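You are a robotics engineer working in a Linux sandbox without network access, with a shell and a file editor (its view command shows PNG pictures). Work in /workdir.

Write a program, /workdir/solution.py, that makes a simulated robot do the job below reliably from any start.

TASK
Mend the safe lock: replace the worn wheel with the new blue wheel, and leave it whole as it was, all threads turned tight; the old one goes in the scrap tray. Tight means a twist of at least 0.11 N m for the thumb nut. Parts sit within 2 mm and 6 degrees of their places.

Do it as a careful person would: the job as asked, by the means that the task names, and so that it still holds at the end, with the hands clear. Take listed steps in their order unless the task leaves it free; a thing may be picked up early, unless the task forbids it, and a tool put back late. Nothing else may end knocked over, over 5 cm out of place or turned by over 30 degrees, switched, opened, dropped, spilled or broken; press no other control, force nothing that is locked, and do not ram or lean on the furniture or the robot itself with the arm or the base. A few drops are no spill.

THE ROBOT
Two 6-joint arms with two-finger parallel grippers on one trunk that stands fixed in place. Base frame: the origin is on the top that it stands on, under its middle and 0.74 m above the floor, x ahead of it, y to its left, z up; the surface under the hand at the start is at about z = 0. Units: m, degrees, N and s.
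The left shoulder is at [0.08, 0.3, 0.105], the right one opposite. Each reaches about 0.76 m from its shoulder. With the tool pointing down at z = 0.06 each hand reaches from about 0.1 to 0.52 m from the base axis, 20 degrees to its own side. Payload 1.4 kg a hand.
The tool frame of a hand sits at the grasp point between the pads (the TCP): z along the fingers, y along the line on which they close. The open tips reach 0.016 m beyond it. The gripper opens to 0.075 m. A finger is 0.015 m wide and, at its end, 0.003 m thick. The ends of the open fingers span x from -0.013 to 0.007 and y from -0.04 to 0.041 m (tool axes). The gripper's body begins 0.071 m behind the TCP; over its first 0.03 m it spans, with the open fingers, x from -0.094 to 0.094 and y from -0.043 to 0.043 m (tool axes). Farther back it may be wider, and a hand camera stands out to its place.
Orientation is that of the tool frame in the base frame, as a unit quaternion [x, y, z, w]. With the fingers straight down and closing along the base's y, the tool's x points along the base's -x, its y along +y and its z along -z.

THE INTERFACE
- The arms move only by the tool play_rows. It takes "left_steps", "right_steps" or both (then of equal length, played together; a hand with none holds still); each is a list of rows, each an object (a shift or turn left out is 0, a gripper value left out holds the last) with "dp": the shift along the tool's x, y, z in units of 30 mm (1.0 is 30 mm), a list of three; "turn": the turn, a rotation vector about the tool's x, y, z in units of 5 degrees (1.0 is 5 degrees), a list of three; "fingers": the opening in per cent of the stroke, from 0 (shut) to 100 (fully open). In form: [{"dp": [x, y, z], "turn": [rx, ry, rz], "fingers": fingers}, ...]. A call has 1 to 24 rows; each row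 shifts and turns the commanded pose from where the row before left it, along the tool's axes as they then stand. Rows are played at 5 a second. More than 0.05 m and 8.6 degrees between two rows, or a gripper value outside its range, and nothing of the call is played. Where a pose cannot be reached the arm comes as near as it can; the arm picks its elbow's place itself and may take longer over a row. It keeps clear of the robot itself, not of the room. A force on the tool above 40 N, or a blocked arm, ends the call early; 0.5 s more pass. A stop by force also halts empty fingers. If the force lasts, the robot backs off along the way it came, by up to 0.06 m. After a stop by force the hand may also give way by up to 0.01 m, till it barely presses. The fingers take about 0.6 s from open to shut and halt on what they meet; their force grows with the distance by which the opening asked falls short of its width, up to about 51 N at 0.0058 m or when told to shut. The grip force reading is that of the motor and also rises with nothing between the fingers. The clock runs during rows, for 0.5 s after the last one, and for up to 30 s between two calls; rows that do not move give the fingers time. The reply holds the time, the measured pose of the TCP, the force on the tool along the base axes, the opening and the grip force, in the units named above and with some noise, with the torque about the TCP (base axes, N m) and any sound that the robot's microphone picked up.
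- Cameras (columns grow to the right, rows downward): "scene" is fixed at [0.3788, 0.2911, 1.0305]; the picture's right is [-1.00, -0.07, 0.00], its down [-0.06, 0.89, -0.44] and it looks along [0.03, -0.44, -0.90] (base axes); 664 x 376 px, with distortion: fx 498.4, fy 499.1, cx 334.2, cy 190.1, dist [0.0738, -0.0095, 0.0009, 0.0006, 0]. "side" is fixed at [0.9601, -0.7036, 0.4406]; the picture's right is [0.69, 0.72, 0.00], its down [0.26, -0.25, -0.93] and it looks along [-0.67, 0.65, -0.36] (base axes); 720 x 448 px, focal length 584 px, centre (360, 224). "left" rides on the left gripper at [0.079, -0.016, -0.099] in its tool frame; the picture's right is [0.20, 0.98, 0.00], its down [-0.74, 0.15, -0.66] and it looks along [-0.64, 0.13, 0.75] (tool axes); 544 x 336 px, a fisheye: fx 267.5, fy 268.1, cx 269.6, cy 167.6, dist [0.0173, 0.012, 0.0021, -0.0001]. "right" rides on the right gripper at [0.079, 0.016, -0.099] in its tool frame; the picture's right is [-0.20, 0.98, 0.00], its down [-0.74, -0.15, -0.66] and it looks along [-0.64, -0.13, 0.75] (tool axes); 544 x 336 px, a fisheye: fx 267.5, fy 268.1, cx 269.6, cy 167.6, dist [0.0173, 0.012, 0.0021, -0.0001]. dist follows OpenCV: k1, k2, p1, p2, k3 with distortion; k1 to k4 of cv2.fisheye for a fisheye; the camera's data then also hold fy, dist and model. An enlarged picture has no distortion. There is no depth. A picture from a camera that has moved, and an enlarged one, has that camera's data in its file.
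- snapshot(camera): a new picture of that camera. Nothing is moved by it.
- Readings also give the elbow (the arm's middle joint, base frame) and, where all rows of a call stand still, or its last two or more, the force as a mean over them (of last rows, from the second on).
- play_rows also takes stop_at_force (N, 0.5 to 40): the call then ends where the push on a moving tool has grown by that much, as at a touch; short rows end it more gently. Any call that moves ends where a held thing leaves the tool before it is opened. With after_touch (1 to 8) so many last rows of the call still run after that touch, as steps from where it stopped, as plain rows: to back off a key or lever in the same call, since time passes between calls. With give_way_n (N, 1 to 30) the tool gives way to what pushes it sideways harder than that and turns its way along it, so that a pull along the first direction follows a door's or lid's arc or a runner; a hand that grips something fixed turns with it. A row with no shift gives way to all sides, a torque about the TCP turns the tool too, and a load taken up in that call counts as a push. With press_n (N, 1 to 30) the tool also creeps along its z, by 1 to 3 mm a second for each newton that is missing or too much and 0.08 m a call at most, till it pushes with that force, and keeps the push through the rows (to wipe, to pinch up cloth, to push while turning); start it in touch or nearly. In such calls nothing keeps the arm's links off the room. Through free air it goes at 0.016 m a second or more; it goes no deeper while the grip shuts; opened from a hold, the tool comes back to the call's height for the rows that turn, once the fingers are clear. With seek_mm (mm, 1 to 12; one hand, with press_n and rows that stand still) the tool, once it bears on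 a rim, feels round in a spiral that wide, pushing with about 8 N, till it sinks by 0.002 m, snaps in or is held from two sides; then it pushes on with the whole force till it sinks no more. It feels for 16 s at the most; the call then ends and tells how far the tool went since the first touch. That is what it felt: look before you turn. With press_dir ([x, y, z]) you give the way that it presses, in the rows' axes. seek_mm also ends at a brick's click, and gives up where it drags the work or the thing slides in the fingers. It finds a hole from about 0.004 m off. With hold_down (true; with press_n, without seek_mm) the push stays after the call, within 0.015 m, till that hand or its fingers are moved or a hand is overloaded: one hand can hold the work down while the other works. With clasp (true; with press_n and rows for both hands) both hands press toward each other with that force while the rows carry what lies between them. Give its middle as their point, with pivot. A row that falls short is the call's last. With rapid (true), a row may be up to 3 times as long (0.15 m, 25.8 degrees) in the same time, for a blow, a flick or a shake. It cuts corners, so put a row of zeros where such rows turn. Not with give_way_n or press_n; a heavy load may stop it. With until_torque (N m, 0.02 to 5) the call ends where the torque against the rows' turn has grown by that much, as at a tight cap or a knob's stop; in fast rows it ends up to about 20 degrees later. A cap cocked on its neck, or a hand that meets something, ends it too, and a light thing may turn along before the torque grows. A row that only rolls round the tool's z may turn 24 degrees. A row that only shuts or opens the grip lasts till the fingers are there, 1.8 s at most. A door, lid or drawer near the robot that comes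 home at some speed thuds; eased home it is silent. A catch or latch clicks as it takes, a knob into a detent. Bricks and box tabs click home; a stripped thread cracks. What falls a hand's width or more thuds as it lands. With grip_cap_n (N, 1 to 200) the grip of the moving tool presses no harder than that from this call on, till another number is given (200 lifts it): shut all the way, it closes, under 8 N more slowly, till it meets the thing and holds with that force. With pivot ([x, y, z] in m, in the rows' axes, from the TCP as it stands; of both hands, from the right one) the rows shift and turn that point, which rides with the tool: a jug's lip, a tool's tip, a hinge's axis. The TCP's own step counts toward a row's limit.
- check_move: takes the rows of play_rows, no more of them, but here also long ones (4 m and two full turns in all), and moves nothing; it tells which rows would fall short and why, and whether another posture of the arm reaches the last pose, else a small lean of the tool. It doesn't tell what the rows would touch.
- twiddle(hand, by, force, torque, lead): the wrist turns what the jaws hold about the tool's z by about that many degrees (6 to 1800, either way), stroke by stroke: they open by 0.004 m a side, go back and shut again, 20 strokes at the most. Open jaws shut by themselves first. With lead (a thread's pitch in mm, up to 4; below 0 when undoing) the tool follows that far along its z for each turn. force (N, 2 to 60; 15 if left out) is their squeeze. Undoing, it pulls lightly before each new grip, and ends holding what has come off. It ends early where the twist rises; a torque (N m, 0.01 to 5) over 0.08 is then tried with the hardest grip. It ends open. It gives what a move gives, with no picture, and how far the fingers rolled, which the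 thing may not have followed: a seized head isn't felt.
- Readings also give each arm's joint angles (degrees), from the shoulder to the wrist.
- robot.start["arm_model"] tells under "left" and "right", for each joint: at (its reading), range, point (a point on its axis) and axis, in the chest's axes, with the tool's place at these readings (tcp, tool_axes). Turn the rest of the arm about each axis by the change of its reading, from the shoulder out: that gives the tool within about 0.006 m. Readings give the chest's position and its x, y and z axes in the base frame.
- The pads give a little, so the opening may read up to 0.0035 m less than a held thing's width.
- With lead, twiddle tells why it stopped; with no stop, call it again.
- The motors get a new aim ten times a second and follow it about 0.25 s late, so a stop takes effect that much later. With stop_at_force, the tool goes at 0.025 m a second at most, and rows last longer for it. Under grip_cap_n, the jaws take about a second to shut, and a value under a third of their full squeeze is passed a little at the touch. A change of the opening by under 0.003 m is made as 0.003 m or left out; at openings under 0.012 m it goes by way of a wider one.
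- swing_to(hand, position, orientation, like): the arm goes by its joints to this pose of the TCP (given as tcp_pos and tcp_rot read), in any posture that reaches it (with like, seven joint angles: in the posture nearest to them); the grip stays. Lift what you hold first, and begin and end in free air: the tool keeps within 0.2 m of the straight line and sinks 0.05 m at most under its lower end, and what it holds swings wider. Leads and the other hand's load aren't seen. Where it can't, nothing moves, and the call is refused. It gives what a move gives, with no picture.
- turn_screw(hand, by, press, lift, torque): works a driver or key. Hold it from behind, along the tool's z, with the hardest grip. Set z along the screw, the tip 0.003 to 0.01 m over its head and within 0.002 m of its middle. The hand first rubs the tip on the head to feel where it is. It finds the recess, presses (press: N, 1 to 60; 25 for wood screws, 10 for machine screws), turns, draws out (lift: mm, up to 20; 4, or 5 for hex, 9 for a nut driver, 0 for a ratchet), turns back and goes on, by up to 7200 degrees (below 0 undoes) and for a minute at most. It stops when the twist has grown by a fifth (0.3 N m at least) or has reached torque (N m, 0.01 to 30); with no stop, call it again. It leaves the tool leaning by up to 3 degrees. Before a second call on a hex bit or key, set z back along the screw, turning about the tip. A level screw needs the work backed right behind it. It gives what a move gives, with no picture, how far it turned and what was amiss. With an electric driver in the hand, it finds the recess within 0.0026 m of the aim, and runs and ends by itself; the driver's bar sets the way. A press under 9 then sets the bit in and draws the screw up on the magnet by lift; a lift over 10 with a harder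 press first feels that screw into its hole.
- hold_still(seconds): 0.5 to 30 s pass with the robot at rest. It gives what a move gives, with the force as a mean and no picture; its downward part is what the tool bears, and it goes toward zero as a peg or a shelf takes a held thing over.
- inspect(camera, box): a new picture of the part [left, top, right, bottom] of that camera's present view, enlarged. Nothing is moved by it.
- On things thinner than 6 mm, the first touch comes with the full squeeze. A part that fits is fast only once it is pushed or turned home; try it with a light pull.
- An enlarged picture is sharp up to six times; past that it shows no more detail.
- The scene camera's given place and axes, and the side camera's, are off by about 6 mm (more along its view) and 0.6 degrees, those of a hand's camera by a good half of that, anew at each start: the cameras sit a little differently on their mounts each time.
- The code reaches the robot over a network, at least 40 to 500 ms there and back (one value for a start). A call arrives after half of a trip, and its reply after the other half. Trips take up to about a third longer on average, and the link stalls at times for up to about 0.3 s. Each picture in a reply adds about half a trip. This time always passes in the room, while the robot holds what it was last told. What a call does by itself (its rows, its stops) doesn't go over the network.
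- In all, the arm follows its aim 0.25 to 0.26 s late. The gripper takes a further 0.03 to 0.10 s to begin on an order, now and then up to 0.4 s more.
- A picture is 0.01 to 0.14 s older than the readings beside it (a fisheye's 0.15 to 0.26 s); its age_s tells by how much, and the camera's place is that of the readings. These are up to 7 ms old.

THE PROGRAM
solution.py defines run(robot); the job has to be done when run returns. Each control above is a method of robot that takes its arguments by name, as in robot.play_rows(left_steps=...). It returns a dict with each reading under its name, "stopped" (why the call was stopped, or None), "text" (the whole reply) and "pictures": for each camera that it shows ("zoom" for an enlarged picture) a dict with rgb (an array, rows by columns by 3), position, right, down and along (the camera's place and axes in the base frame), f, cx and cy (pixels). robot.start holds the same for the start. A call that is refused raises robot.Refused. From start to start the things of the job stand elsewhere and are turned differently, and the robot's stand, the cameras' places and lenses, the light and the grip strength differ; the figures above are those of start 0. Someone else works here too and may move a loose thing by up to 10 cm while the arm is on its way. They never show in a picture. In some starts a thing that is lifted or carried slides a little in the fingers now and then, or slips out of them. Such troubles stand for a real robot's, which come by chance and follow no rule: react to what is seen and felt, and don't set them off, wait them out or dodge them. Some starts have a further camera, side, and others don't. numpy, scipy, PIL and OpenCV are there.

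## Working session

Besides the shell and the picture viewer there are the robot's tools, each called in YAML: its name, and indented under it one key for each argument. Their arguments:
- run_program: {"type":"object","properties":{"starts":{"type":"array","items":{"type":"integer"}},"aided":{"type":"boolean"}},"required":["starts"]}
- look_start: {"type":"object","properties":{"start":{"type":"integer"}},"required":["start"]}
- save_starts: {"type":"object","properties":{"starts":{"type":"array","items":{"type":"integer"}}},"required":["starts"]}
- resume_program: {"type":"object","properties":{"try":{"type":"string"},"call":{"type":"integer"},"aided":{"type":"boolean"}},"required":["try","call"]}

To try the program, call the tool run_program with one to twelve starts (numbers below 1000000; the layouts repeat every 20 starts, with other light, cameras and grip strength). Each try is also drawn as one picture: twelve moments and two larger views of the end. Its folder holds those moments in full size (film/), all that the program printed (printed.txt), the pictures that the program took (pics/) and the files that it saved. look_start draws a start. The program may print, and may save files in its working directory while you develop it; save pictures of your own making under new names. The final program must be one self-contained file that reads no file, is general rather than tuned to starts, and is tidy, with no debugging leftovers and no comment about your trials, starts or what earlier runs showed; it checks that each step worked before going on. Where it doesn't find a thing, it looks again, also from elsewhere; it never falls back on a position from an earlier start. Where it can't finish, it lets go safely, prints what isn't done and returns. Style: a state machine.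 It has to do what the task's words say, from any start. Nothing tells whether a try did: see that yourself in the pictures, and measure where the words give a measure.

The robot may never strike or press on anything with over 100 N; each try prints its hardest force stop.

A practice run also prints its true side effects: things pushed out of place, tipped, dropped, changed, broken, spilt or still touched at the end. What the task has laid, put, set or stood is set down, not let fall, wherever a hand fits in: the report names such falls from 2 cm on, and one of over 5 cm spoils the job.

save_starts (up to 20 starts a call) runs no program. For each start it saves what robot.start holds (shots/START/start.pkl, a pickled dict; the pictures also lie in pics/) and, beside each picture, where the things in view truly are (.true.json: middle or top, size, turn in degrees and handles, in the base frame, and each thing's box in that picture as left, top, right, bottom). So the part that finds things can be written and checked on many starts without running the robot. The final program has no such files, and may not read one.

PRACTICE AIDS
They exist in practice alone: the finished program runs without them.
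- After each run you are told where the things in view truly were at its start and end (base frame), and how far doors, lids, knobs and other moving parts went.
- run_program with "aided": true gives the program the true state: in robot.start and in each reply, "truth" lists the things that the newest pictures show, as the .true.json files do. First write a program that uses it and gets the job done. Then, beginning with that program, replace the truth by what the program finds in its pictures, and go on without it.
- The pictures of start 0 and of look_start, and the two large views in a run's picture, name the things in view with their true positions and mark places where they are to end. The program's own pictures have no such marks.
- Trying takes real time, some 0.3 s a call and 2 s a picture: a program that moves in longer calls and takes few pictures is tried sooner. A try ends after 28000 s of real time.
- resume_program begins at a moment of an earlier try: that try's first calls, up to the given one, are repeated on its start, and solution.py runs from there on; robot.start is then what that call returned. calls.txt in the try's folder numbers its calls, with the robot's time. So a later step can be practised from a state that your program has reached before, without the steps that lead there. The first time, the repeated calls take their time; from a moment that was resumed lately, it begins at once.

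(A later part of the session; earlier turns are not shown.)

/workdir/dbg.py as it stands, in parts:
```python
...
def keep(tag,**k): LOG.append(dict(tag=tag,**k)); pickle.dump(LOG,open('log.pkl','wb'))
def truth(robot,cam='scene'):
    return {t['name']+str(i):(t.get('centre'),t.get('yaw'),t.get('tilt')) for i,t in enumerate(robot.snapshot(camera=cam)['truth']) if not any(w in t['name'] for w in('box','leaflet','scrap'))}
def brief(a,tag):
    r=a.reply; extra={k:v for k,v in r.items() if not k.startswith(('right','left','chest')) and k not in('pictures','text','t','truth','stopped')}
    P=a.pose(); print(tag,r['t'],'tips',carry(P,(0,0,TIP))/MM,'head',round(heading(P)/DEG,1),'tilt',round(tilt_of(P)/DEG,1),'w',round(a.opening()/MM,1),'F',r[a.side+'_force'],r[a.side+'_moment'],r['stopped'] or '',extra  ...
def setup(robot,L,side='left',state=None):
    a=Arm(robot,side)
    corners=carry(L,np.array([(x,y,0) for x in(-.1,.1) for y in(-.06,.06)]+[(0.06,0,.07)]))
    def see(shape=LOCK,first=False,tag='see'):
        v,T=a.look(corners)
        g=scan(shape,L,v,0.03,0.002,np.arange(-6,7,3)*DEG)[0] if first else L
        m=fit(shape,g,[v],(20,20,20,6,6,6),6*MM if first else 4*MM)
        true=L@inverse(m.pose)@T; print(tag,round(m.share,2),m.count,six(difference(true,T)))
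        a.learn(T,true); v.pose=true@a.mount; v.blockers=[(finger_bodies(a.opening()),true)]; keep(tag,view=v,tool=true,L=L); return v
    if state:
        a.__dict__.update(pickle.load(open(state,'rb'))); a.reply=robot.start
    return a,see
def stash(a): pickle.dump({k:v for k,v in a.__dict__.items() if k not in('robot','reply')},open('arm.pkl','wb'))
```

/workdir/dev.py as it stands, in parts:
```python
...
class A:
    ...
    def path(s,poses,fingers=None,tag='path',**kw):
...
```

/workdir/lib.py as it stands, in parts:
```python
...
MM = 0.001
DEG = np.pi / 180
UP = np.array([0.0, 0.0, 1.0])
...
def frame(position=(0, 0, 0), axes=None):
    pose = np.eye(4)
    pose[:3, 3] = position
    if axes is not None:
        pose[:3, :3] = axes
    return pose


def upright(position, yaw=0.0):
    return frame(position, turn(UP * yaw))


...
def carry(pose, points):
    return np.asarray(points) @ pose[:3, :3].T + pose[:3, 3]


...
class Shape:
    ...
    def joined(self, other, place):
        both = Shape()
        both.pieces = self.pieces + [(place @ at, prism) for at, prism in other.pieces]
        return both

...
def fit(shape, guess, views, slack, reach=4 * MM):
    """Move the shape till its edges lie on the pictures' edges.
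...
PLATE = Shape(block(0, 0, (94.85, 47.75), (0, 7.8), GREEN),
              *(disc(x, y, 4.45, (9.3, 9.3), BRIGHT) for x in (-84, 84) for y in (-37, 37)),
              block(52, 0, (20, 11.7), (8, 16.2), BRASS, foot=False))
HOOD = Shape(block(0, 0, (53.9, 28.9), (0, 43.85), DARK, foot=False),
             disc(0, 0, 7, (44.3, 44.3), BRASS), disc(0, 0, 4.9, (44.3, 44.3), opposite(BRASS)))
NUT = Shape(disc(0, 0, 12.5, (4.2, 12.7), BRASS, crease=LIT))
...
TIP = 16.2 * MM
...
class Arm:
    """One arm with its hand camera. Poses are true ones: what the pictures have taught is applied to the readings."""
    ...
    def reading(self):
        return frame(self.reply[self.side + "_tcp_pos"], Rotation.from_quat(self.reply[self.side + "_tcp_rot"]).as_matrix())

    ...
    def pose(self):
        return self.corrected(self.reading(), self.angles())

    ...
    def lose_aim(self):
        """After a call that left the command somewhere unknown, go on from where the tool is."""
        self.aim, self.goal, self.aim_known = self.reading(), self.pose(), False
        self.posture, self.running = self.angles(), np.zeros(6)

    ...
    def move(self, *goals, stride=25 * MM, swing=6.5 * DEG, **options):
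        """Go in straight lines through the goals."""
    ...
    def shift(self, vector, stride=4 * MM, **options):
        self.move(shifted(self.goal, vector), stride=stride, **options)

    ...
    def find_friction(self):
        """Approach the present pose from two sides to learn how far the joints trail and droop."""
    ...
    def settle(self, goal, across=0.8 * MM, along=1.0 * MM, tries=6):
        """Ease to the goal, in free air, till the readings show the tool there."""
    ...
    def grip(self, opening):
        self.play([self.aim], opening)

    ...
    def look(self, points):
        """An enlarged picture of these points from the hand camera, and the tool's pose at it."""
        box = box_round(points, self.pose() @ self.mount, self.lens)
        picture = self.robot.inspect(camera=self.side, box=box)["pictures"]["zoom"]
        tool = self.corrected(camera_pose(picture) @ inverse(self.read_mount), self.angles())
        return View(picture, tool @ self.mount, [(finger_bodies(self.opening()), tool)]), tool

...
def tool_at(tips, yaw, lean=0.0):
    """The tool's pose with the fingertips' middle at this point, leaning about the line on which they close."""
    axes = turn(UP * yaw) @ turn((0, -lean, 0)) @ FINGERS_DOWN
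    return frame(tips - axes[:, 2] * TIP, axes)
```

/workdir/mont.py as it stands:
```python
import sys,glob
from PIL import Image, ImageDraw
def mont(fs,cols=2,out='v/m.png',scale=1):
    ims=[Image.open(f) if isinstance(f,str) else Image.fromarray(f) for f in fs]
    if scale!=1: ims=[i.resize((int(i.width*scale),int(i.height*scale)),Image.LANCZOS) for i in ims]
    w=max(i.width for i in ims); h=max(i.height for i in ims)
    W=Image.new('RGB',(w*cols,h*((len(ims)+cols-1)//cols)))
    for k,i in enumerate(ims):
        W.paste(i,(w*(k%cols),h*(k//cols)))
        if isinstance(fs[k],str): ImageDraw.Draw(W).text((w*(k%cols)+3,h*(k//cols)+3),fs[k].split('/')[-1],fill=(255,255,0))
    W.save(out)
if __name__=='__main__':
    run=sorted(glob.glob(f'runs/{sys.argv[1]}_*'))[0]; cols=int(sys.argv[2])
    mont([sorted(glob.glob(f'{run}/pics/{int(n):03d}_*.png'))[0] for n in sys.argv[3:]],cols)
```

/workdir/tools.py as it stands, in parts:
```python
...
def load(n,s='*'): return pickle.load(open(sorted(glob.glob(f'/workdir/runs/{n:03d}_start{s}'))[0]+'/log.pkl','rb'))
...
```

```bash
cd /workdir && tail -5 runs/010_start1/calls.txt && tail -12 runs/010_start1/printed.txt && cat > solution.py <<'EOF'
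import sys; sys.path.insert(0,'/workdir')
from dbg import *
def run(robot):
    L=upright((0.3,0.08,0),-90*DEG); a,see=setup(robot,L,state='/workdir/runs/010_start1/arm.pkl')
    nut=carry(L,(-.042,0,0)); y0,y1=-125*DEG,25*DEG
    z=.0572+.004; base=PLATE.joined(HOOD,frame((0,0,.008)))
    for i in range(20):
        a.grip(0)
        a.move(tool_at(nut+UP*z,y1),swing=7*DEG); brief(a,'turned')
        z0=carry(a.pose(),(0,0,TIP))[2]
        a.shift(UP*.005); brief(a,'pull'); up=carry(a.pose(),(0,0,TIP))[2]-z0
        if up>.0025:
            a.shift(UP*.012); brief(a,'pull2'); print(truth(robot,'left')); see(base); break
        a.shift(-UP*.005); a.grip(.038)
        a.move(tool_at(nut+UP*z,y0),swing=7*DEG)
        v=see(base); m=fit(NUT,upright(nut+UP*(z-.004)),[v],(.5,.5,3,.5,.5,.01)); print('nut',(m.pose[:3,3]-nut)/MM,m.share); z=m.pose[2,3]+.004
    stash(a)
EOF
```

```text
131 230.2 s snapshot
132 231.3 s play_rows
133 232.4 s play_rows
134 237.5 s play_rows
135 237.6 s inspect
open 217.6 tips [299.71 121.45  63.02] head 24.8 tilt 0.3 w 38.1 F [1.5, -0.6, 0.9] [0.02, 0.0, 0.0]  
back 222.7 tips [299.39 122.34  63.06] head -125.5 tilt 0.4 w 38.1 F [3.7, -2.3, 0.3] [0.0, 0.07, 0.01]  
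see 0.95 262 [ 0.76  1.41 -0.92  0.02  0.15 -0.23]
nut [ 0.12  0.37 56.76] 0.8849557522123894
grip 224.1 tips [299.37 123.03  61.94] head -125.8 tilt 0.3 w 23.2 F [1.7, -0.3, 0.2] [-0.03, 0.07, 0.03]  
turned 229.1 tips [300.94 122.95  61.88] head 24.6 tilt 0.5 w 23.2 F [0.5, 0.5, -0.3] [0.0, 0.03, -0.04]  
pull 230.1 tips [299.96 123.51  62.33] head 24.7 tilt 0.3 w 23.2 F [-0.2, -0.7, -7.5] [-0.01, 0.06, -0.01]  
([0.3, 0.122, 0.063], -142.0, 0)
open 232.4 tips [300.3  123.18  60.96] head 24.8 tilt 0.4 w 38.1 F [0.1, 0.0, 1.4] [0.0, 0.0, -0.02]  
back 237.5 tips [300.   122.59  64.32] head -125.6 tilt 0.7 w 38.1 F [1.5, -1.7, 0.3] [-0.01, 0.02, -0.02]  
see 0.93 261 [-0.95 -0.91  0.   -0.   -0.14 -0.22]
nut [ 0.13  0.43 57.16] 0.831858407079646
```

resume_program:
  try: "010_start1"
  call: 135
  aided: true

```text
start 1: the program crashed; ended at 238 s after 0 calls; force stops 0; side effects: none; picture: runs/011_start1/film.png
truly, at the start (base frame, m): blue wheel middle [0.25, 0.3, 0.016], turned -90.0 degrees; lock hood middle [0.3, 0.08, 0.03], turned -90.0 degrees; thumb nut middle [0.3, 0.122, 0.058], turned -90.0 degrees; thumb nut middle [0.3, 0.038, 0.058], turned -90.0 degrees; scrap top [0.27, -0.22, 0.004], turned -90.0 degrees; scrap tray middle [0.27, -0.22, 0.015], turned -90.0 degrees; leaflet middle [0.554, -0.043, 0.133], turned -80.0 degrees; relocker box middle [0.66, -0.42, 0.035], turned -90.0 degrees; dial ring box middle [0.66, 0.56, 0.055], turned -89.0 degrees
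truly, at the end (base frame, m): blue wheel middle [0.25, 0.3, 0.016], turned -90.0 degrees; lock hood middle [0.3, 0.08, 0.03], turned -90.0 degrees; thumb nut middle [0.3, 0.122, 0.063], turned -142.0 degrees; thumb nut middle [0.3, 0.038, 0.058], turned -90.0 degrees; scrap top [0.27, -0.22, 0.004], turned -90.0 degrees; scrap tray middle [0.27, -0.22, 0.015], turned -90.0 degrees; leaflet middle [0.554, -0.043, 0.133], turned -80.0 degrees; relocker box middle [0.66, -0.42, 0.035], turned -90.0 degrees
Traceback (most recent call last):
  File "solution.py", line 4, in run
    L=upright((0.3,0.08,0),-90*DEG); a,see=setup(robot,L,state='/workdir/runs/010_start1/arm.pkl')
                                           ~~~~~^^^^^^^^^^^^^^^^^^^^^^^^^^^^^^^^^^^^^^^^^^^^^^^^^^
  File "/workdir/dbg.py", line 12, in setup
    a=Arm(robot,side)
  File "/workdir/lib.py", line 411, in __init__
    self.lens = robot.start["pictures"][side]
                ~~~~~~~~~~~~~~~~~~~~~~~^^^^^^
KeyError: 'left'
```

```bash
cd /workdir && python3 - <<'EOF'
s=open('dbg.py').read()
s=s.replace("    a=Arm(robot,side)\n","    a=Arm.__new__(Arm) if state else Arm(robot,side)\n").replace("a.reply=robot.start","a.robot=robot; a.reply=robot.hold_still(seconds=0.5)")
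open('dbg.py','w').write(s)
EOF
```

```text
(no output)
```

resume_program:
  try: "010_start1"
  call: 135
  aided: true

```text
start 1: the program ran to its end; ended at 247 s after 7 calls; force stops 0; side effects: sl nut0 is still touched; picture: runs/012_start1/film.png
truly, at the start (base frame, m): blue wheel middle [0.25, 0.3, 0.016], turned -90.0 degrees; lock hood middle [0.3, 0.08, 0.03], turned -90.0 degrees; thumb nut middle [0.3, 0.122, 0.058], turned -90.0 degrees; thumb nut middle [0.3, 0.038, 0.058], turned -90.0 degrees; scrap top [0.27, -0.22, 0.004], turned -90.0 degrees; scrap tray middle [0.27, -0.22, 0.015], turned -90.0 degrees; leaflet middle [0.554, -0.043, 0.133], turned -80.0 degrees; relocker box middle [0.66, -0.42, 0.035], turned -90.0 degrees; dial ring box middle [0.66, 0.56, 0.055], turned -89.0 degrees
truly, at the end (base frame, m): blue wheel middle [0.25, 0.3, 0.016], turned -90.0 degrees; lock hood middle [0.3, 0.08, 0.03], turned -90.0 degrees; thumb nut middle [0.3, 0.123, 0.079], turned 9.0 degrees; thumb nut middle [0.3, 0.038, 0.058], turned -90.0 degrees; scrap top [0.27, -0.22, 0.004], turned -90.0 degrees; scrap tray middle [0.27, -0.22, 0.015], turned -90.0 degrees; leaflet middle [0.554, -0.043, 0.133], turned -80.0 degrees; relocker box middle [0.66, -0.42, 0.035], turned -90.0 degrees
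turned 244.8 tips [299.74 122.1   63.94] head 24.4 tilt 0.9 w 23.2 F [2.0, -2.3, 1.6] [0.02, 0.04, -0.01]  
pull 245.8 tips [299.05 123.01  66.77] head 25.0 tilt 0.5 w 23.2 F [-2.2, 0.9, -2.6] [0.03, -0.04, 0.01]  
pull2 247.0 tips [299.28 122.85  80.35] head 25.0 tilt 0.3 w 23.2 F [-0.7, 0.6, -1.9] [-0.02, -0.02, -0.03]  
{'blue wheel0': ([0.25, 0.3, 0.016], -90.0, 0), 'lock hood1': ([0.3, 0.08, 0.03], -90.0, 0), 'thumb nut2': ([0.3, 0.123, 0.079], 9.0, 1), 'thumb nut3': ([0.3, 0.038, 0.058], -90.0, 0)}
see 0.87 329 [ 1.24 -0.08  0.68  0.18  0.17 -0.55]
```

```bash
cd /workdir && tail -2 runs/012_start1/calls.txt
cat > solution.py <<'EOF'
import sys; sys.path.insert(0,'/workdir')
from dbg import *
def run(robot):
    L=upright((0.3,0.08,0),-90*DEG); a,see=setup(robot,L,state='/workdir/runs/012_start1/arm.pkl')
    base=PLATE.joined(HOOD,frame((0,0,.008)))
    def park(p,yaw,z):
        a.move(tool_at(np.r_[p,.085],yaw)); a.move(tool_at(np.r_[p,z+.012],yaw)); a.settle(tool_at(np.r_[p,z+.006],yaw)); brief(a,'hover')
        for k in range(5):
            a.shift(-UP*.002); brief(a,' down')
        a.grip(.04); brief(a,'open'); a.shift(UP*.03,stride=.01); 
    a.move(tool_at(carry(L,(-.042,0,.085)),-60*DEG))
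    park((.17,.19),-60*DEG,.005)
    print(truth(robot,'left'))
    a.move(tool_at((.17,.19,.09),-60*DEG))
    a.move(tool_at(carry(L,(-.042,0,.08)),-30*DEG),opening=.06); see(base,tag='stud')
    v,T=a.look(carry(L,np.array([(-.06,-.02,.05),(-.02,.02,.07),(-.06,.02,.05),(-.02,-.02,.07)])));
    nut=carry(L,(.042,0,0)); y0,y1=-125*DEG,25*DEG
    a.move(tool_at(nut+UP*.08,y0),opening=.038)
    a.settle(tool_at(nut+UP*.070,y0)); see(base)
    z=.056
    a.settle(tool_at(nut+UP*z,y0)); brief(a,'at nut')
    for i in range(18):
        a.grip(0)
        a.move(tool_at(nut+UP*z,y1),swing=8*DEG); z+=.00033
        if i>=13:
            z0=carry(a.pose(),(0,0,TIP))[2]
            a.shift(UP*.005); brief(a,'pull'); up=carry(a.pose(),(0,0,TIP))[2]-z0
            if up>.002:
                a.shift(UP*.015); brief(a,'pull2'); print(i,truth(robot,'left')); break
            a.shift(-UP*.005)
        a.grip(.038)
        a.move(tool_at(nut+UP*z,y0),swing=8*DEG)
    a.move(tool_at(nut+UP*.085,-60*DEG))
    park((.17,.14),-60*DEG,.005)
    a.move(tool_at((.17,.14,.09),-60*DEG))
    a.move(tool_at(carry(L,(0,0,.08)),-90*DEG),opening=.075); see(base,tag='hood')
    print(truth(robot,'left'))
    stash(a)
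EOF
```

```text
141 247.1 s snapshot
142 247.3 s inspect
```

resume_program:
  try: "012_start1"
  call: 142
  aided: true

```text
start 1: the program ran to its end; ended at 494 s after 118 calls; force stops 0; side effects: none; picture: runs/013_start1/film.png
truly, at the start (base frame, m): blue wheel middle [0.25, 0.3, 0.016], turned -90.0 degrees; lock hood middle [0.3, 0.08, 0.03], turned -90.0 degrees; thumb nut middle [0.3, 0.122, 0.058], turned -90.0 degrees; thumb nut middle [0.3, 0.038, 0.058], turned -90.0 degrees; scrap top [0.27, -0.22, 0.004], turned -90.0 degrees; scrap tray middle [0.27, -0.22, 0.015], turned -90.0 degrees; leaflet middle [0.554, -0.043, 0.133], turned -80.0 degrees; relocker box middle [0.66, -0.42, 0.035], turned -90.0 degrees; dial ring box middle [0.66, 0.56, 0.055], turned -89.0 degrees
truly, at the end (base frame, m): blue wheel middle [0.25, 0.3, 0.016], turned -90.0 degrees; lock hood middle [0.3, 0.08, 0.03], turned -90.0 degrees; thumb nut middle [0.171, 0.185, 0.007], turned -75.0 degrees; thumb nut middle [0.168, 0.147, 0.007], turned -78.0 degrees; scrap top [0.27, -0.22, 0.004], turned -90.0 degrees; scrap tray middle [0.27, -0.22, 0.015], turned -90.0 degrees; leaflet middle [0.554, -0.043, 0.133], turned -80.0 degrees; relocker box middle [0.66, -0.42, 0.035], turned -90.0 degrees
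w 23.2 F [-0.2, 0.1, 0.2] [0.03, 0.0, 0.01]  
 down 265.5 tips [176.2  186.08  30.1 ] head -59.2 tilt 3.7 w 23.2 F [0.1, 0.9, -0.1] [0.04, 0.03, 0.05]  
 down 266.3 tips [176.2  186.08  30.1 ] head -59.2 tilt 3.7 w 23.2 F [-0.4, -0.5, 0.0] [0.07, -0.05, 0.04]  
 down 267.1 tips [176.2  186.08  30.1 ] head -59.2 tilt 3.7 w 23.2 F [-0.7, -0.6, 0.8] [0.0, -0.04, 0.02]  
 down 267.9 tips [176.2  186.18  30.  ] head -59.2 tilt 3.7 w 23.2 F [0.2, -0.5, 0.3] [0.05, 0.04, 0.0]  
open 268.9 tips [176.42 186.25  29.99] head -59.7 tilt 3.7 w 40.2 F [-0.6, -0.2, 0.6] [0.01, -0.02, 0.02]  
{'blue wheel0': ([0.25, 0.3, 0.016], -90.0, 0), 'lock hood1': ([0.3, 0.08, 0.03], -90.0, 0), 'thumb nut2': ([0.171, 0.185, 0.007], -75.0, 0), 'thumb nut3': ([0.3, 0.038, 0.058], -90.0, 0)}
stud 0.89 336 [-0.85  0.27  0.    0.22 -0.28  0.01]
see 0.87 226 [ 0.32 -1.08 -1.38 -0.15 -0.01  0.1 ]
at nut 297.7 tips [299.5   37.99  57.22] head -124.9 tilt 0.2 w 38.1 F [1.4, -2.1, 1.2] [0.11, -0.01, 0.03]  
pull 451.8 tips [300.66  37.1   61.89] head 25.0 tilt 0.3 w 23.0 F [-1.7, 2.6, -7.2] [-0.16, -0.03, -0.04]  
pull 465.2 tips [300.14  24.41  80.15] head 25.0 tilt 2.7 w 23.2 F [-1.0, 1.7, -1.6] [0.01, -0.02, -0.01]  
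pull2 466.7 tips [302.53  21.28  99.03] head 25.1 tilt 3.4 w 23.2 F [-0.8, 0.8, -1.7] [-0.02, -0.02, -0.02]  
14 {'blue wheel0': ([0.25, 0.3, 0.016], -90.0, 0), 'lock hood1': ([0.3, 0.08, 0.03], -90.0, 0), 'thumb nut2': ([0.171, 0.185, 0.007], -75.0, 0), 'thumb nut3': ([0.299, 0.021, 0.101], 7.0, 2)}
hover 484.4 tips [169.54 141.22  11.56] head -60.1 tilt 0.0 w 23.2 F [-1.1, 0.0, 0.9] [0.05, 0.0, 0.02]  
 down 485.2 tips [169.54 141.22   9.57] head -60.1 tilt 0.0 w 23.2 F [-0.3, 0.2, 0.6] [0.03, -0.02, 0.01]  
 down 486.1 tips [169.04 141.62   7.97] head -60.1 tilt 0.0 w 23.2 F [0.2, 0.3, 0.6] [0.07, -0.02, 0.02]  
 down 486.9 tips [169.04 142.02   6.97] head -60.1 tilt 0.0 w 23.2 F [-0.1, -0.5, 0.4] [0.03, 0.0, 0.02]  
 down 487.7 tips [168.49 143.07   5.14] head -60.0 tilt 0.1 w 23.2 F [0.0, -0.4, 0.5] [0.04, -0.03, -0.03]  
 down 488.6 tips [169.19 142.45   4.47] head -60.1 tilt 0.0 w 23.2 F [0.4, -0.3, 3.2] [0.03, -0.04, 0.03]  
open 489.6 tips [168.78 143.56   3.04] head -60.0 tilt 0.1 w 40.2 F [-0.3, -1.3, 1.2] [0.02, 0.01, 0.03]  
hood 0.98 268 [ 0.12 -0.33  0.16  0.01 -0.26  0.34]
{'blue wheel0': ([0.25, 0.3, 0.016], -90.0, 0), 'lock hood1': ([0.3, 0.08, 0.03], -90.0, 0), 'thumb nut2': ([0.171, 0.185, 0.007], -75.0, 0), 'thumb nut3': ([0.168, 0.147, 0.007], -78.0, 0)}
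```

```bash
cd /workdir && cat runs/013_start1/printed.txt | cut -c1-200 | head -12; ls runs/013_start1/pics; python3 - <<'EOF'
import pickle
from lib import *
np.set_printoptions(suppress=True,linewidth=170,precision=2)
d=pickle.load(open('runs/013_start1/arm.pkl','rb'))
print(d['limits']/DEG, d['pivots'], d['axes'], d['drag']/DEG, d['droop']/DEG, d['offsets'][:6]/DEG, d['offsets'][6:]/MM,sep='\n')
EOF
```

```text
hover 263.9 tips [176.34 185.98  30.22] head -59.2 tilt 3.9 w 23.2 F [-0.6, -0.2, 1.1] [0.05, -0.07, 0.02]  
 down 264.7 tips [176.34 185.98  30.22] head -59.2 tilt 3.9 w 23.2 F [-0.2, 0.1, 0.2] [0.03, 0.0, 0.01]  
 down 265.5 tips [176.2  186.08  30.1 ] head -59.2 tilt 3.7 w 23.2 F [0.1, 0.9, -0.1] [0.04, 0.03, 0.05]  
 down 266.3 tips [176.2  186.08  30.1 ] head -59.2 tilt 3.7 w 23.2 F [-0.4, -0.5, 0.0] [0.07, -0.05, 0.04]  
 down 267.1 tips [176.2  186.08  30.1 ] head -59.2 tilt 3.7 w 23.2 F [-0.7, -0.6, 0.8] [0.0, -0.04, 0.02]  
 down 267.9 tips [176.2  186.18  30.  ] head -59.2 tilt 3.7 w 23.2 F [0.2, -0.5, 0.3] [0.05, 0.04, 0.0]  
open 268.9 tips [176.42 186.25  29.99] head -59.7 tilt 3.7 w 40.2 F [-0.6, -0.2, 0.6] [0.01, -0.02, 0.02]  
{'blue wheel0': ([0.25, 0.3, 0.016], -90.0, 0), 'lock hood1': ([0.3, 0.08, 0.03], -90.0, 0), 'thumb nut2': ([0.171, 0.185, 0.007], -75.0, 0), 'thumb nut3': ([0.3, 0.038, 0.058], -90.0, 0)}
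stud 0.89 336 [-0.85  0.27  0.    0.22 -0.28  0.01]
see 0.87 226 [ 0.32 -1.08 -1.38 -0.15 -0.01  0.1 ]
at nut 297.7 tips [299.5   37.99  57.22] head -124.9 tilt 0.2 w 38.1 F [1.4, -2.1, 1.2] [0.11, -0.01, 0.03]  
pull 451.8 tips [300.66  37.1   61.89] head 25.0 tilt 0.3 w 23.0 F [-1.7, 2.6, -7.2] [-0.16, -0.03, -0.04]  
173_zoom.json
173_zoom.png
193_left.json
193_left.png
196_zoom.json
196_zoom.png
197_zoom.json
197_zoom.png
206_zoom.json
206_zoom.png
283_left.json
283_left.png
303_zoom.json
303_zoom.png
304_left.json
304_left.png
[[-147.  172.]
 [ -87.  117.]
 [   3.  174.]
 [ -87.   87.]
 [   3.  177.]
 [-117.  117.]]
[[0.06 0.3  0.06]
 [0.08 0.3  0.11]
 [0.19 0.3  0.34]
 [0.44 0.3  0.36]
 [0.48 0.3  0.28]
 [0.44 0.3  0.25]]
[[ 0.    0.   -1.  ]
 [ 0.01  1.    0.  ]
 [ 0.01  1.    0.  ]
 [ 0.01  1.    0.  ]
 [ 1.   -0.01 -0.03]
 [ 0.03  0.01  1.  ]]
[0.3  0.88 0.46 0.48 0.59 0.47]
[ -3.26  10.29  11.42 -15.6   -8.04  -5.58]
[ 0.75 -0.07  0.17 -3.48 -0.52 -1.73]
[-12.37   3.86   2.69]
```

```bash
cd /workdir && head -8 runs/010_start1/calls.txt; rm -f v/m.png; python3 mont.py 013 2 197 303
```

```text
1 0.9 s swing_to
2 1.7 s play_rows
3 2.9 s hold_still
4 3.0 s inspect
5 6.6 s play_rows
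6 6.8 s inspect
7 9.8 s play_rows
8 11.7 s play_rows
```

View /workdir/v/m.png

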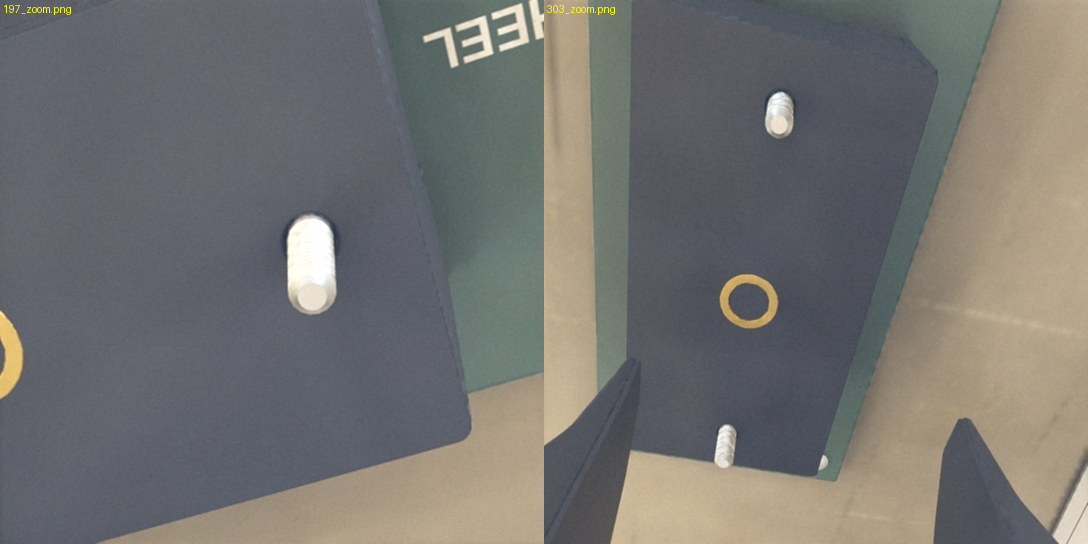

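```bash
cd /workdir && cat >> dbg.py <<'EOF'
def sync(a,pose=None):
    g=a.reading() if pose is None else pose
    a.reply=a.robot.swing_to(hand=a.side,position=g[:3,3].tolist(),orientation=Rotation.from_matrix(g[:3,:3]).as_quat().tolist(),like=a.reply[a.side+'_joint angles']); a.lose_aim(); a.aim=g
EOF
tail -1 runs/013_start1/calls.txt
cat > solution.py <<'EOF'
import sys; sys.path.insert(0,'/workdir')
from dbg import *
def run(robot):
    L=upright((0.3,0.08,0),-90*DEG); a,see=setup(robot,L,state='/workdir/runs/013_start1/arm.pkl')
    base=PLATE.joined(HOOD,frame((0,0,.008)))
    a.droop*=0; sync(a); y=-90*DEG
    a.move(tool_at(carry(L,(0,0,.08)),y)); a.find_friction(); print(a.drag/DEG,a.droop/DEG); see(base)
    a.settle(tool_at(carry(L,(0,0,.058)),y)); see(base)
    a.settle(tool_at(carry(L,(0,0,.030)),y)); brief(a,'at hood')
    a.grip(0); brief(a,'grip')
    for k in range(8):
        a.shift(UP*.008); brief(a,'lift')
    see(PLATE,tag='held'); print(truth(robot,'left'))
    p=np.array((.19,.03))
    a.move(tool_at(np.r_[p,.096],y)); a.move(tool_at(np.r_[p,.035],y)); a.settle(tool_at(np.r_[p,.028],y)); brief(a,'hover')
    for k in range(5):
        a.shift(-UP*.002); brief(a,' down')
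    a.grip(.075); brief(a,'open'); a.shift(UP*.06,stride=.015)
    inner=carry(L,np.array([(x,y,z) for x in(-.05,.05) for y in(-.03,.03) for z in (0,.06)]))
    for pos,yaw,lean in (((0,0,.08),-90,0),((.03,0,.08),-90,0),((0,0,.075),-45,0),((0,0,.075),0,0),((0,0,.075),45,0),((0,0,.075),-135,0),((0,-.04,.06),0,30),((.06,0,.09),-90,-20)):
        a.move(tool_at(carry(L,pos),yaw*DEG,lean*DEG)); a.reply=robot.hold_still(seconds=.5); v=see(PLATE,tag='open')
        v,T=a.look(inner); keep('inner',view=v,tool=T,L=L)
    a.move(tool_at(carry(L,(0,0,.08)),y))
    print(robot.snapshot(camera='left')['truth'])
    robot.inspect(camera='side',box=[280,150,440,290]) if 'side' in robot.start.get('pictures',{}) else None
    stash(a)
EOF
```

```text
260 494.1 s snapshot
```

resume_program:
  try: "013_start1"
  call: 260
  aided: true

```text
start 1: the program ran to its end; ended at 582 s after 71 calls; force stops 1, the hardest at 40 N; side effects: none; picture: runs/014_start1/film.png
truly, at the start (base frame, m): blue wheel middle [0.25, 0.3, 0.016], turned -90.0 degrees; lock hood middle [0.3, 0.08, 0.03], turned -90.0 degrees; thumb nut middle [0.3, 0.122, 0.058], turned -90.0 degrees; thumb nut middle [0.3, 0.038, 0.058], turned -90.0 degrees; scrap top [0.27, -0.22, 0.004], turned -90.0 degrees; scrap tray middle [0.27, -0.22, 0.015], turned -90.0 degrees; leaflet middle [0.554, -0.043, 0.133], turned -80.0 degrees; relocker box middle [0.66, -0.42, 0.035], turned -90.0 degrees; dial ring box middle [0.66, 0.56, 0.055], turned -89.0 degrees
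truly, at the end (base frame, m): green wheel middle [0.3, 0.08, 0.014], turned -90.0 degrees; blue wheel middle [0.25, 0.3, 0.016], turned -90.0 degrees; red wheel middle [0.3, 0.08, 0.037], turned -89.0 degrees; drive cam middle [0.3, 0.08, 0.044], turned -89.0 degrees; lock hood middle [0.192, 0.027, 0.022], turned -90.0 degrees; thumb nut middle [0.171, 0.185, 0.007], turned -75.0 degrees; thumb nut middle [0.168, 0.147, 0.007], turned -78.0 degrees; worn wheel middle [0.3, 0.08, 0.025], turned -90.0 degrees; scrap top [0.27, -0.22, 0.004], turned -90.0 degrees; scrap tray middle [0.27, -0.22, 0.015], turned -90.0 degrees; leaflet middle [0.572, -0.073, 0.133], turned -82.0 degrees; relocker box middle [0.66, -0.42, 0.035], turned -90.0 degrees
  26.06] head -89.8 tilt 0.3 w 57.8 F [0.0, 0.6, -0.6] [0.07, 0.01, 0.01]  
 down 532.7 tips [190.22  30.41  23.67] head -89.8 tilt 0.1 w 57.8 F [0.0, 0.5, -0.6] [0.06, 0.01, 0.01]  
 down 533.5 tips [190.22  30.56  22.39] head -89.8 tilt 0.3 w 57.8 F [0.1, -1.0, 1.6] [-0.15, 0.09, -0.01]  
 down 534.3 tips [190.22  30.46  22.27] head -89.8 tilt 0.3 w 57.8 F [0.2, 0.1, 3.4] [-0.23, 0.13, 0.0]  
 down 535.1 tips [189.92  30.25  22.42] head -89.8 tilt 0.3 w 57.8 F [1.0, -1.6, 5.0] [-0.27, 0.12, -0.03]  
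open 536.1 tips [190.16  29.99  20.47] head -89.8 tilt 0.4 w 74.8 F [-0.1, 0.3, 0.9] [0.07, 0.0, 0.01]  
open 0.97 210 [-2.   -5.34  0.16  0.12 -0.54 -0.05]
open 0.96 192 [ 1.97  1.38 -0.25  0.18 -0.22  0.26]
open 0.98 297 [-1.11 -0.22  0.84  0.29  0.45 -0.35]
open 0.97 295 [-0.07  0.3   0.47  0.01  0.3  -0.02]
open 0.94 271 [-0.16  0.09 -0.36  0.08  0.33  0.11]
open 0.3 65 [-1.02  2.03  3.97 -0.26 -2.56  1.69]
open 0.61 129 [ 5.5   0.58 -2.03 -0.23  0.73 -0.18]
open 0.56 50 [-2.66  3.88  0.89 -0.56 -2.19  1.99]
[{'name': 'blue wheel', 'centre': [0.25, 0.3, 0.016], 'size': [0.046, 0.046, 0.007], 'yaw': -90.0, 'tilt': 0, 'foot_top_z': [0.012, 0.019]}, {'name': 'red wheel', 'centre': [0.3, 0.08, 0.037], 'size': [0.046, 0.046, 0.007], 'yaw': -89.0, 'tilt': 0, 'foot_top_z': [0.033, 0.04]}, {'name': 'drive cam', 'centre': [0.3, 0.08, 0.044], 'size': [0.034, 0.034, 0.008], 'yaw': -89.0, 'tilt': 0, 'foot_top_z': [0.04, 0.048]}, {'name': 'lock hood', 'centre': [0.192, 0.027, 0.022], 'size': [0.108, 0.058, 0.044], 'yaw': -90.0, 'tilt': 0, 'foot_top_z': [0.0, 0.044]}, {'name': 'thumb nut', 'centre': [0.171, 0.185, 0.007], 'size': [0.025, 0.025, 0.013], 'yaw': -75.0, 'tilt': 0, 'foot_top_z': [0.0, 0.013]}, {'name': 'thumb nut', 'centre': [0.168, 0.147, 0.007], 'size': [0.025, 0.025, 0.013], 'yaw': -78.0, 'tilt': 0, 'foot_top_z': [0.0, 0.013]}, {'name': 'worn wheel', 'centre': [0.3, 0.08, 0.025], 'size': [0.046, 0.046, 0.007], 'yaw': -90.0, 'tilt': 0, 'foot_top_z': [0.022, 0.029]}, {'name': 'scrap', 'top': [0.27, -0.22, 0.004], 'size': [0.134, 0.104], 'yaw': -90.0}, {'name': 'scrap tray', 'centre': [0.27, -0.22, 0.015], 'size': [0.14, 0.11, 0.03], 'yaw': -90.0, 'tilt': 0, 'foot_top_z': [0.0, 0.03]}, {'name': 'leaflet', 'centre': [0.572, -0.073, 0.133], 'size': [0.42, 0.193, 0.265],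 'yaw': -82.0, 'tilt': 0, 'foot_top_z': [0.0, 0.265]}, {'name': 'relocker box', 'centre': [0.66, -0.42, 0.035], 'size': [0.17, 0.12, 0.07], 'yaw': -90.0, 'tilt': 0, 'foot_top_z': [0.0, 0.07]}]
```

```bash
cd /workdir && cut -c1-220 runs/014_start1/printed.txt | head -24; ls runs/014_start1/pics | grep png | tr '\n' ' '
```

```text
[0.34 0.86 0.49 0.58 0.59 0.47] [ 0.24 -0.15 -0.07 -0.02  0.27  0.1 ]
see 0.97 331 [ 0.15  0.03  0.55  0.02  0.1  -0.32]
see 0.99 299 [-0.18  0.2  -0.36 -0.03 -0.01 -0.  ]
at hood 512.0 tips [300.27  79.72  28.86] head -89.8 tilt 0.2 w 75.1 F [-0.4, -0.2, 0.6] [0.05, -0.06, 0.02]  
grip 513.5 tips [298.7   79.86  28.78] head -89.8 tilt 0.7 w 57.8 F [-1.1, -0.3, 2.3] [-0.01, -0.08, -0.02]  
lift 514.5 tips [297.83  81.    32.68] head -90.0 tilt 0.8 w 57.8 F [1.8, -3.2, -3.0] [0.03, -0.01, 0.01]  
lift 515.5 tips [298.41  80.82  41.  ] head -90.0 tilt 0.9 w 57.8 F [-0.7, -1.3, -3.5] [-0.03, -0.09, 0.02]  
lift 516.5 tips [298.52  80.79  48.32] head -90.0 tilt 0.9 w 57.8 F [-0.1, 0.5, -3.9] [-0.02, -0.02, 0.02]  
lift 517.6 tips [298.39  79.97  57.19] head -90.1 tilt 0.7 w 57.8 F [2.2, -3.3, -3.0] [0.04, -0.03, -0.02]  
lift 518.8 tips [299.11  80.94  66.34] head -90.0 tilt 0.8 w 57.8 F [-0.8, 1.4, -3.1] [0.01, -0.03, 0.03]  
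lift 520.0 tips [299.12  80.38  72.76] head -90.1 tilt 0.7 w 57.8 F [0.3, -0.7, -3.0] [-0.02, -0.02, 0.0]  
lift 521.2 tips [299.44  79.35  82.06] head -90.1 tilt 0.7 w 57.8 F [1.0, -1.9, -3.1] [0.01, -0.05, -0.02]  
lift 522.4 tips [299.13  80.91  89.61] head -90.1 tilt 0.9 w 57.8 F [-0.7, 1.1, -3.7] [0.0, -0.05, -0.02]  
held 0.27 53 [ 1.83  4.08 -0.6  -0.31  0.43  0.06]
{'blue wheel0': ([0.25, 0.3, 0.016], -90.0, 0), 'red wheel1': ([0.3, 0.08, 0.036], -90.0, 0), 'drive cam2': ([0.3, 0.08, 0.044], -90.0, 0), 'lock hood3': ([0.301, 0.08, 0.09], -90.0, 0), 'thumb nut4': ([0.171, 0.185, 0.0
hover 531.0 tips [190.42  30.2   27.26] head -89.8 tilt 0.1 w 57.8 F [-0.3, -0.1, -0.3] [0.04, 0.0, 0.0]  
 down 531.9 tips [190.22  30.26  26.06] head -89.8 tilt 0.3 w 57.8 F [0.0, 0.6, -0.6] [0.07, 0.01, 0.01]  
 down 532.7 tips [190.22  30.41  23.67] head -89.8 tilt 0.1 w 57.8 F [0.0, 0.5, -0.6] [0.06, 0.01, 0.01]  
 down 533.5 tips [190.22  30.56  22.39] head -89.8 tilt 0.3 w 57.8 F [0.1, -1.0, 1.6] [-0.15, 0.09, -0.01]  
 down 534.3 tips [190.22  30.46  22.27] head -89.8 tilt 0.3 w 57.8 F [0.2, 0.1, 3.4] [-0.23, 0.13, 0.0]  
 down 535.1 tips [189.92  30.25  22.42] head -89.8 tilt 0.3 w 57.8 F [1.0, -1.6, 5.0] [-0.27, 0.12, -0.03]  
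open 536.1 tips [190.16  29.99  20.47] head -89.8 tilt 0.4 w 74.8 F [-0.1, 0.3, 0.9] [0.07, 0.0, 0.01]  
open 0.97 210 [-2.   -5.34  0.16  0.12 -0.54 -0.05]
open 0.96 192 [ 1.97  1.38 -0.25  0.18 -0.22  0.26]
305_left.png 313_zoom.png 315_zoom.png 329_zoom.png 330_left.png 346_zoom.png 347_zoom.png 350_zoom.png 351_zoom.png 354_zoom.png 355_zoom.png 358_zoom.png 359_zoom.png 362_zoom.png 363_zoom.png 367_zoom.png 368_zoom.png 372_zoom.png 373_zoom.png 376_zoom.png 377_zoom.png 379_left.png 
```

```bash
cd /workdir && tail -32 runs/014_start1/calls.txt | tr '\n' ';'; rm -f v/m.png; python3 mont.py 014 3 347 355 359 363 368 373
```

```text
300 540.6 s inspect;301 541.7 s play_rows;302 542.8 s hold_still;303 542.9 s inspect;304 543.1 s inspect;305 545.3 s play_rows;306 546.4 s hold_still;307 546.5 s inspect;308 546.7 s inspect;309 548.9 s play_rows;310 550.0 s hold_still;311 550.1 s inspect;312 550.4 s inspect;313 552.5 s play_rows;314 553.6 s hold_still;315 553.7 s inspect;316 554.0 s inspect;317 559.8 s play_rows;318 561.4 s play_rows;319 562.5 s hold_still;320 562.6 s inspect;321 562.9 s inspect;322 567.9 s play_rows;323 569.0 s hold_still;324 569.1 s inspect;325 569.4 s inspect;326 574.7 s play_rows;327 575.8 s hold_still;328 575.9 s inspect;329 576.2 s inspect;330 582.1 s play_rows;331 582.2 s snapshot;
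```

View /workdir/v/m.png

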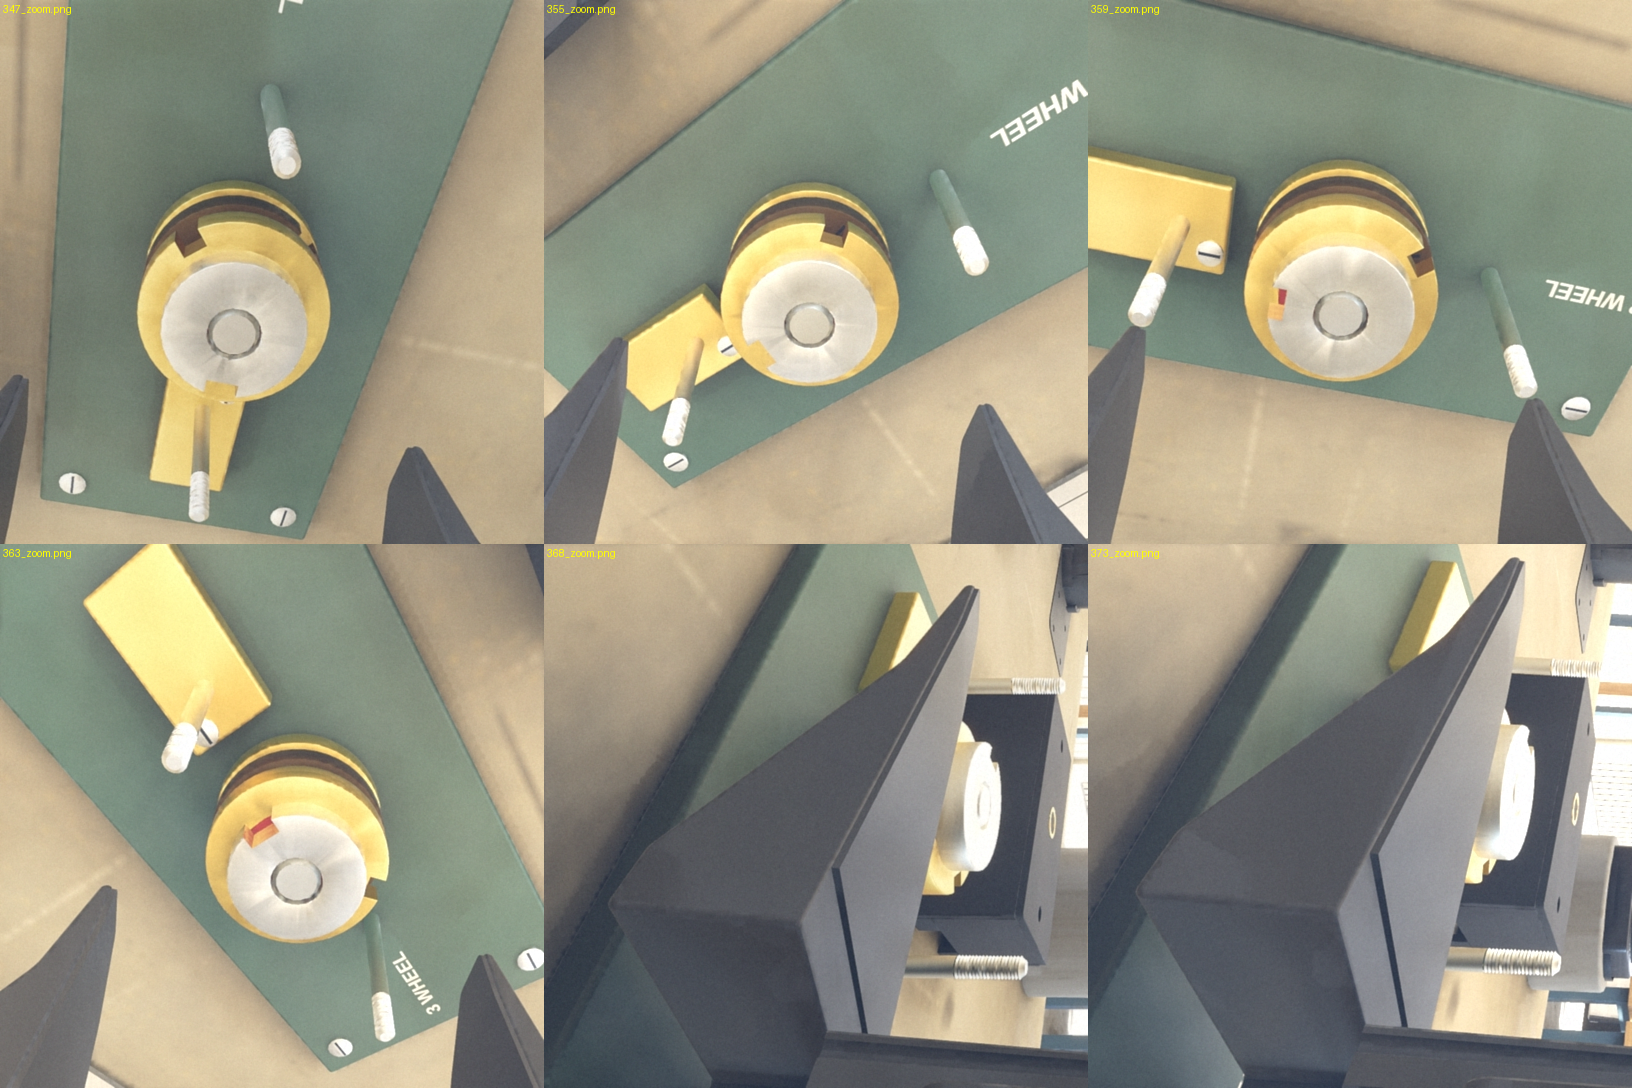

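View /workdir/runs/014_start1/film.png

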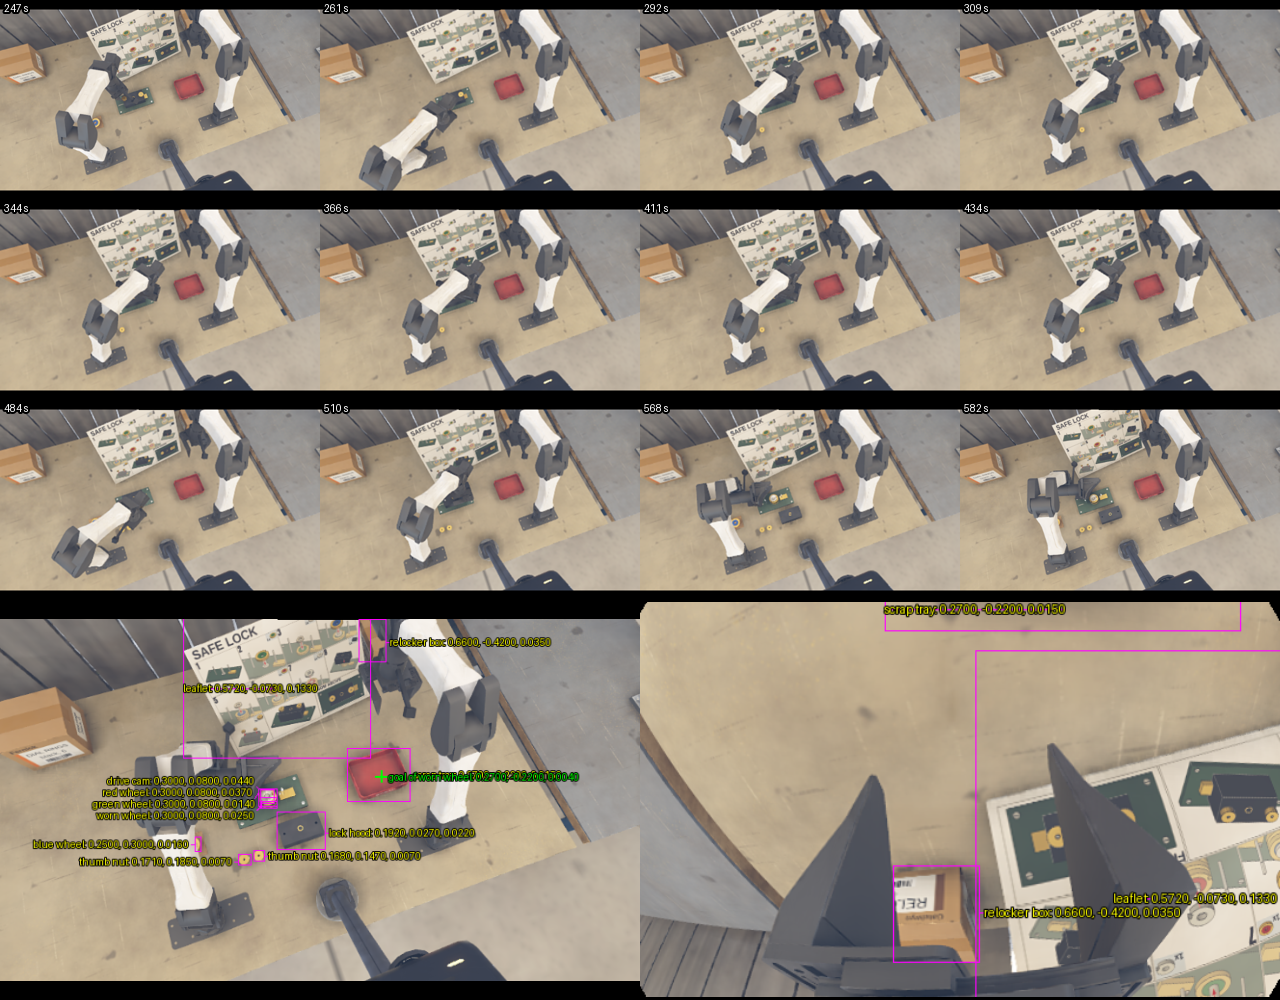

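```bash
cd /workdir
cat > solution.py <<'EOF'
import sys; sys.path.insert(0,'/workdir')
from dbg import *
def run(robot):
    L=upright((0.3,0.08,0),-90*DEG); a,see=setup(robot,L,state='/workdir/runs/013_start1/arm.pkl')
    a.droop*=0; sync(a); y=-90*DEG
    a.move(tool_at(carry(L,(0,0,.08)),-20*DEG));a.move(tool_at(carry(L,(0,0,.08)),y)); a.find_friction(); see(PLATE); see(PLATE)
    def box(p,r,h): return np.array([(x,y,z) for x in(-r,r) for y in(-r,r) for z in (0,h)])+p
    def tr(): print({k[:-1]:v for k,v in truth(robot,'left').items() if not any(w in k for w in('nut','hood','blue'))})
    def survey(tag):
        for pos,yaw,lean in (((0,0,.075),-90,0),((0,0,.075),-30,0),((0,0,.075),30,0),((0,-.035,.04),0,30)):
            a.move(tool_at(carry(L,pos),yaw*DEG,lean*DEG),opening=.075); a.reply=robot.hold_still(seconds=.5); v=see(PLATE,tag='o_'+tag)
            v,T=a.look(box(L[:3,3]+UP*.01,.028,.04)); keep('in_'+tag,view=v,tool=T,L=L)
        a.move(tool_at(carry(L,(0,0,.08)),0)); a.move(tool_at(carry(L,(0,0,.08)),y))
    for name,z0,w,p in (('cam',.0425,.034,(.36,.24)),('red',.0335,.046,(.36,.31)),('spacer',.0295,.022,(.36,.38)),('worn',.0222,.046,(.29,.40))):
        survey(name)
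        a.grip(w+.016)
        a.settle(tool_at(carry(L,(0,0,.056)),y)); see(PLATE)
        a.settle(tool_at(carry(L,(0,0,z0+.003)),y)); a.shift(-UP*.003); brief(a,'at '+name)
        a.grip(0); brief(a,'grip'); zt=carry(a.pose(),(0,0,TIP))[2]
        a.shift(UP*(.072-z0)); brief(a,'lifted')
        see(PLATE,tag='held_'+name); tr()
        v,T=a.look(box(carry(a.pose(),(0,0,TIP)),.028,.008)); keep('hand_'+name,view=v,tool=T,L=L)
        a.shift(UP*.01)
        a.move(tool_at(np.r_[p,.085],y)); a.move(tool_at(np.r_[p,.02],y)); a.settle(tool_at(np.r_[p,.008],y)); brief(a,'hover')
        for k in range(6):
            a.shift(-UP*.002); 
            if k>1: brief(a,' down')
        a.grip(w+.016); brief(a,'open'); a.shift(UP*.03,stride=.015)
        v,T=a.look(box(np.r_[p,0],.028,.008)); keep('bench_'+name,view=v,tool=T,L=L); tr()
        a.shift(UP*.055,stride=.02)
    survey('empty')
    stash(a)
EOF
```

```text
(no output)
```

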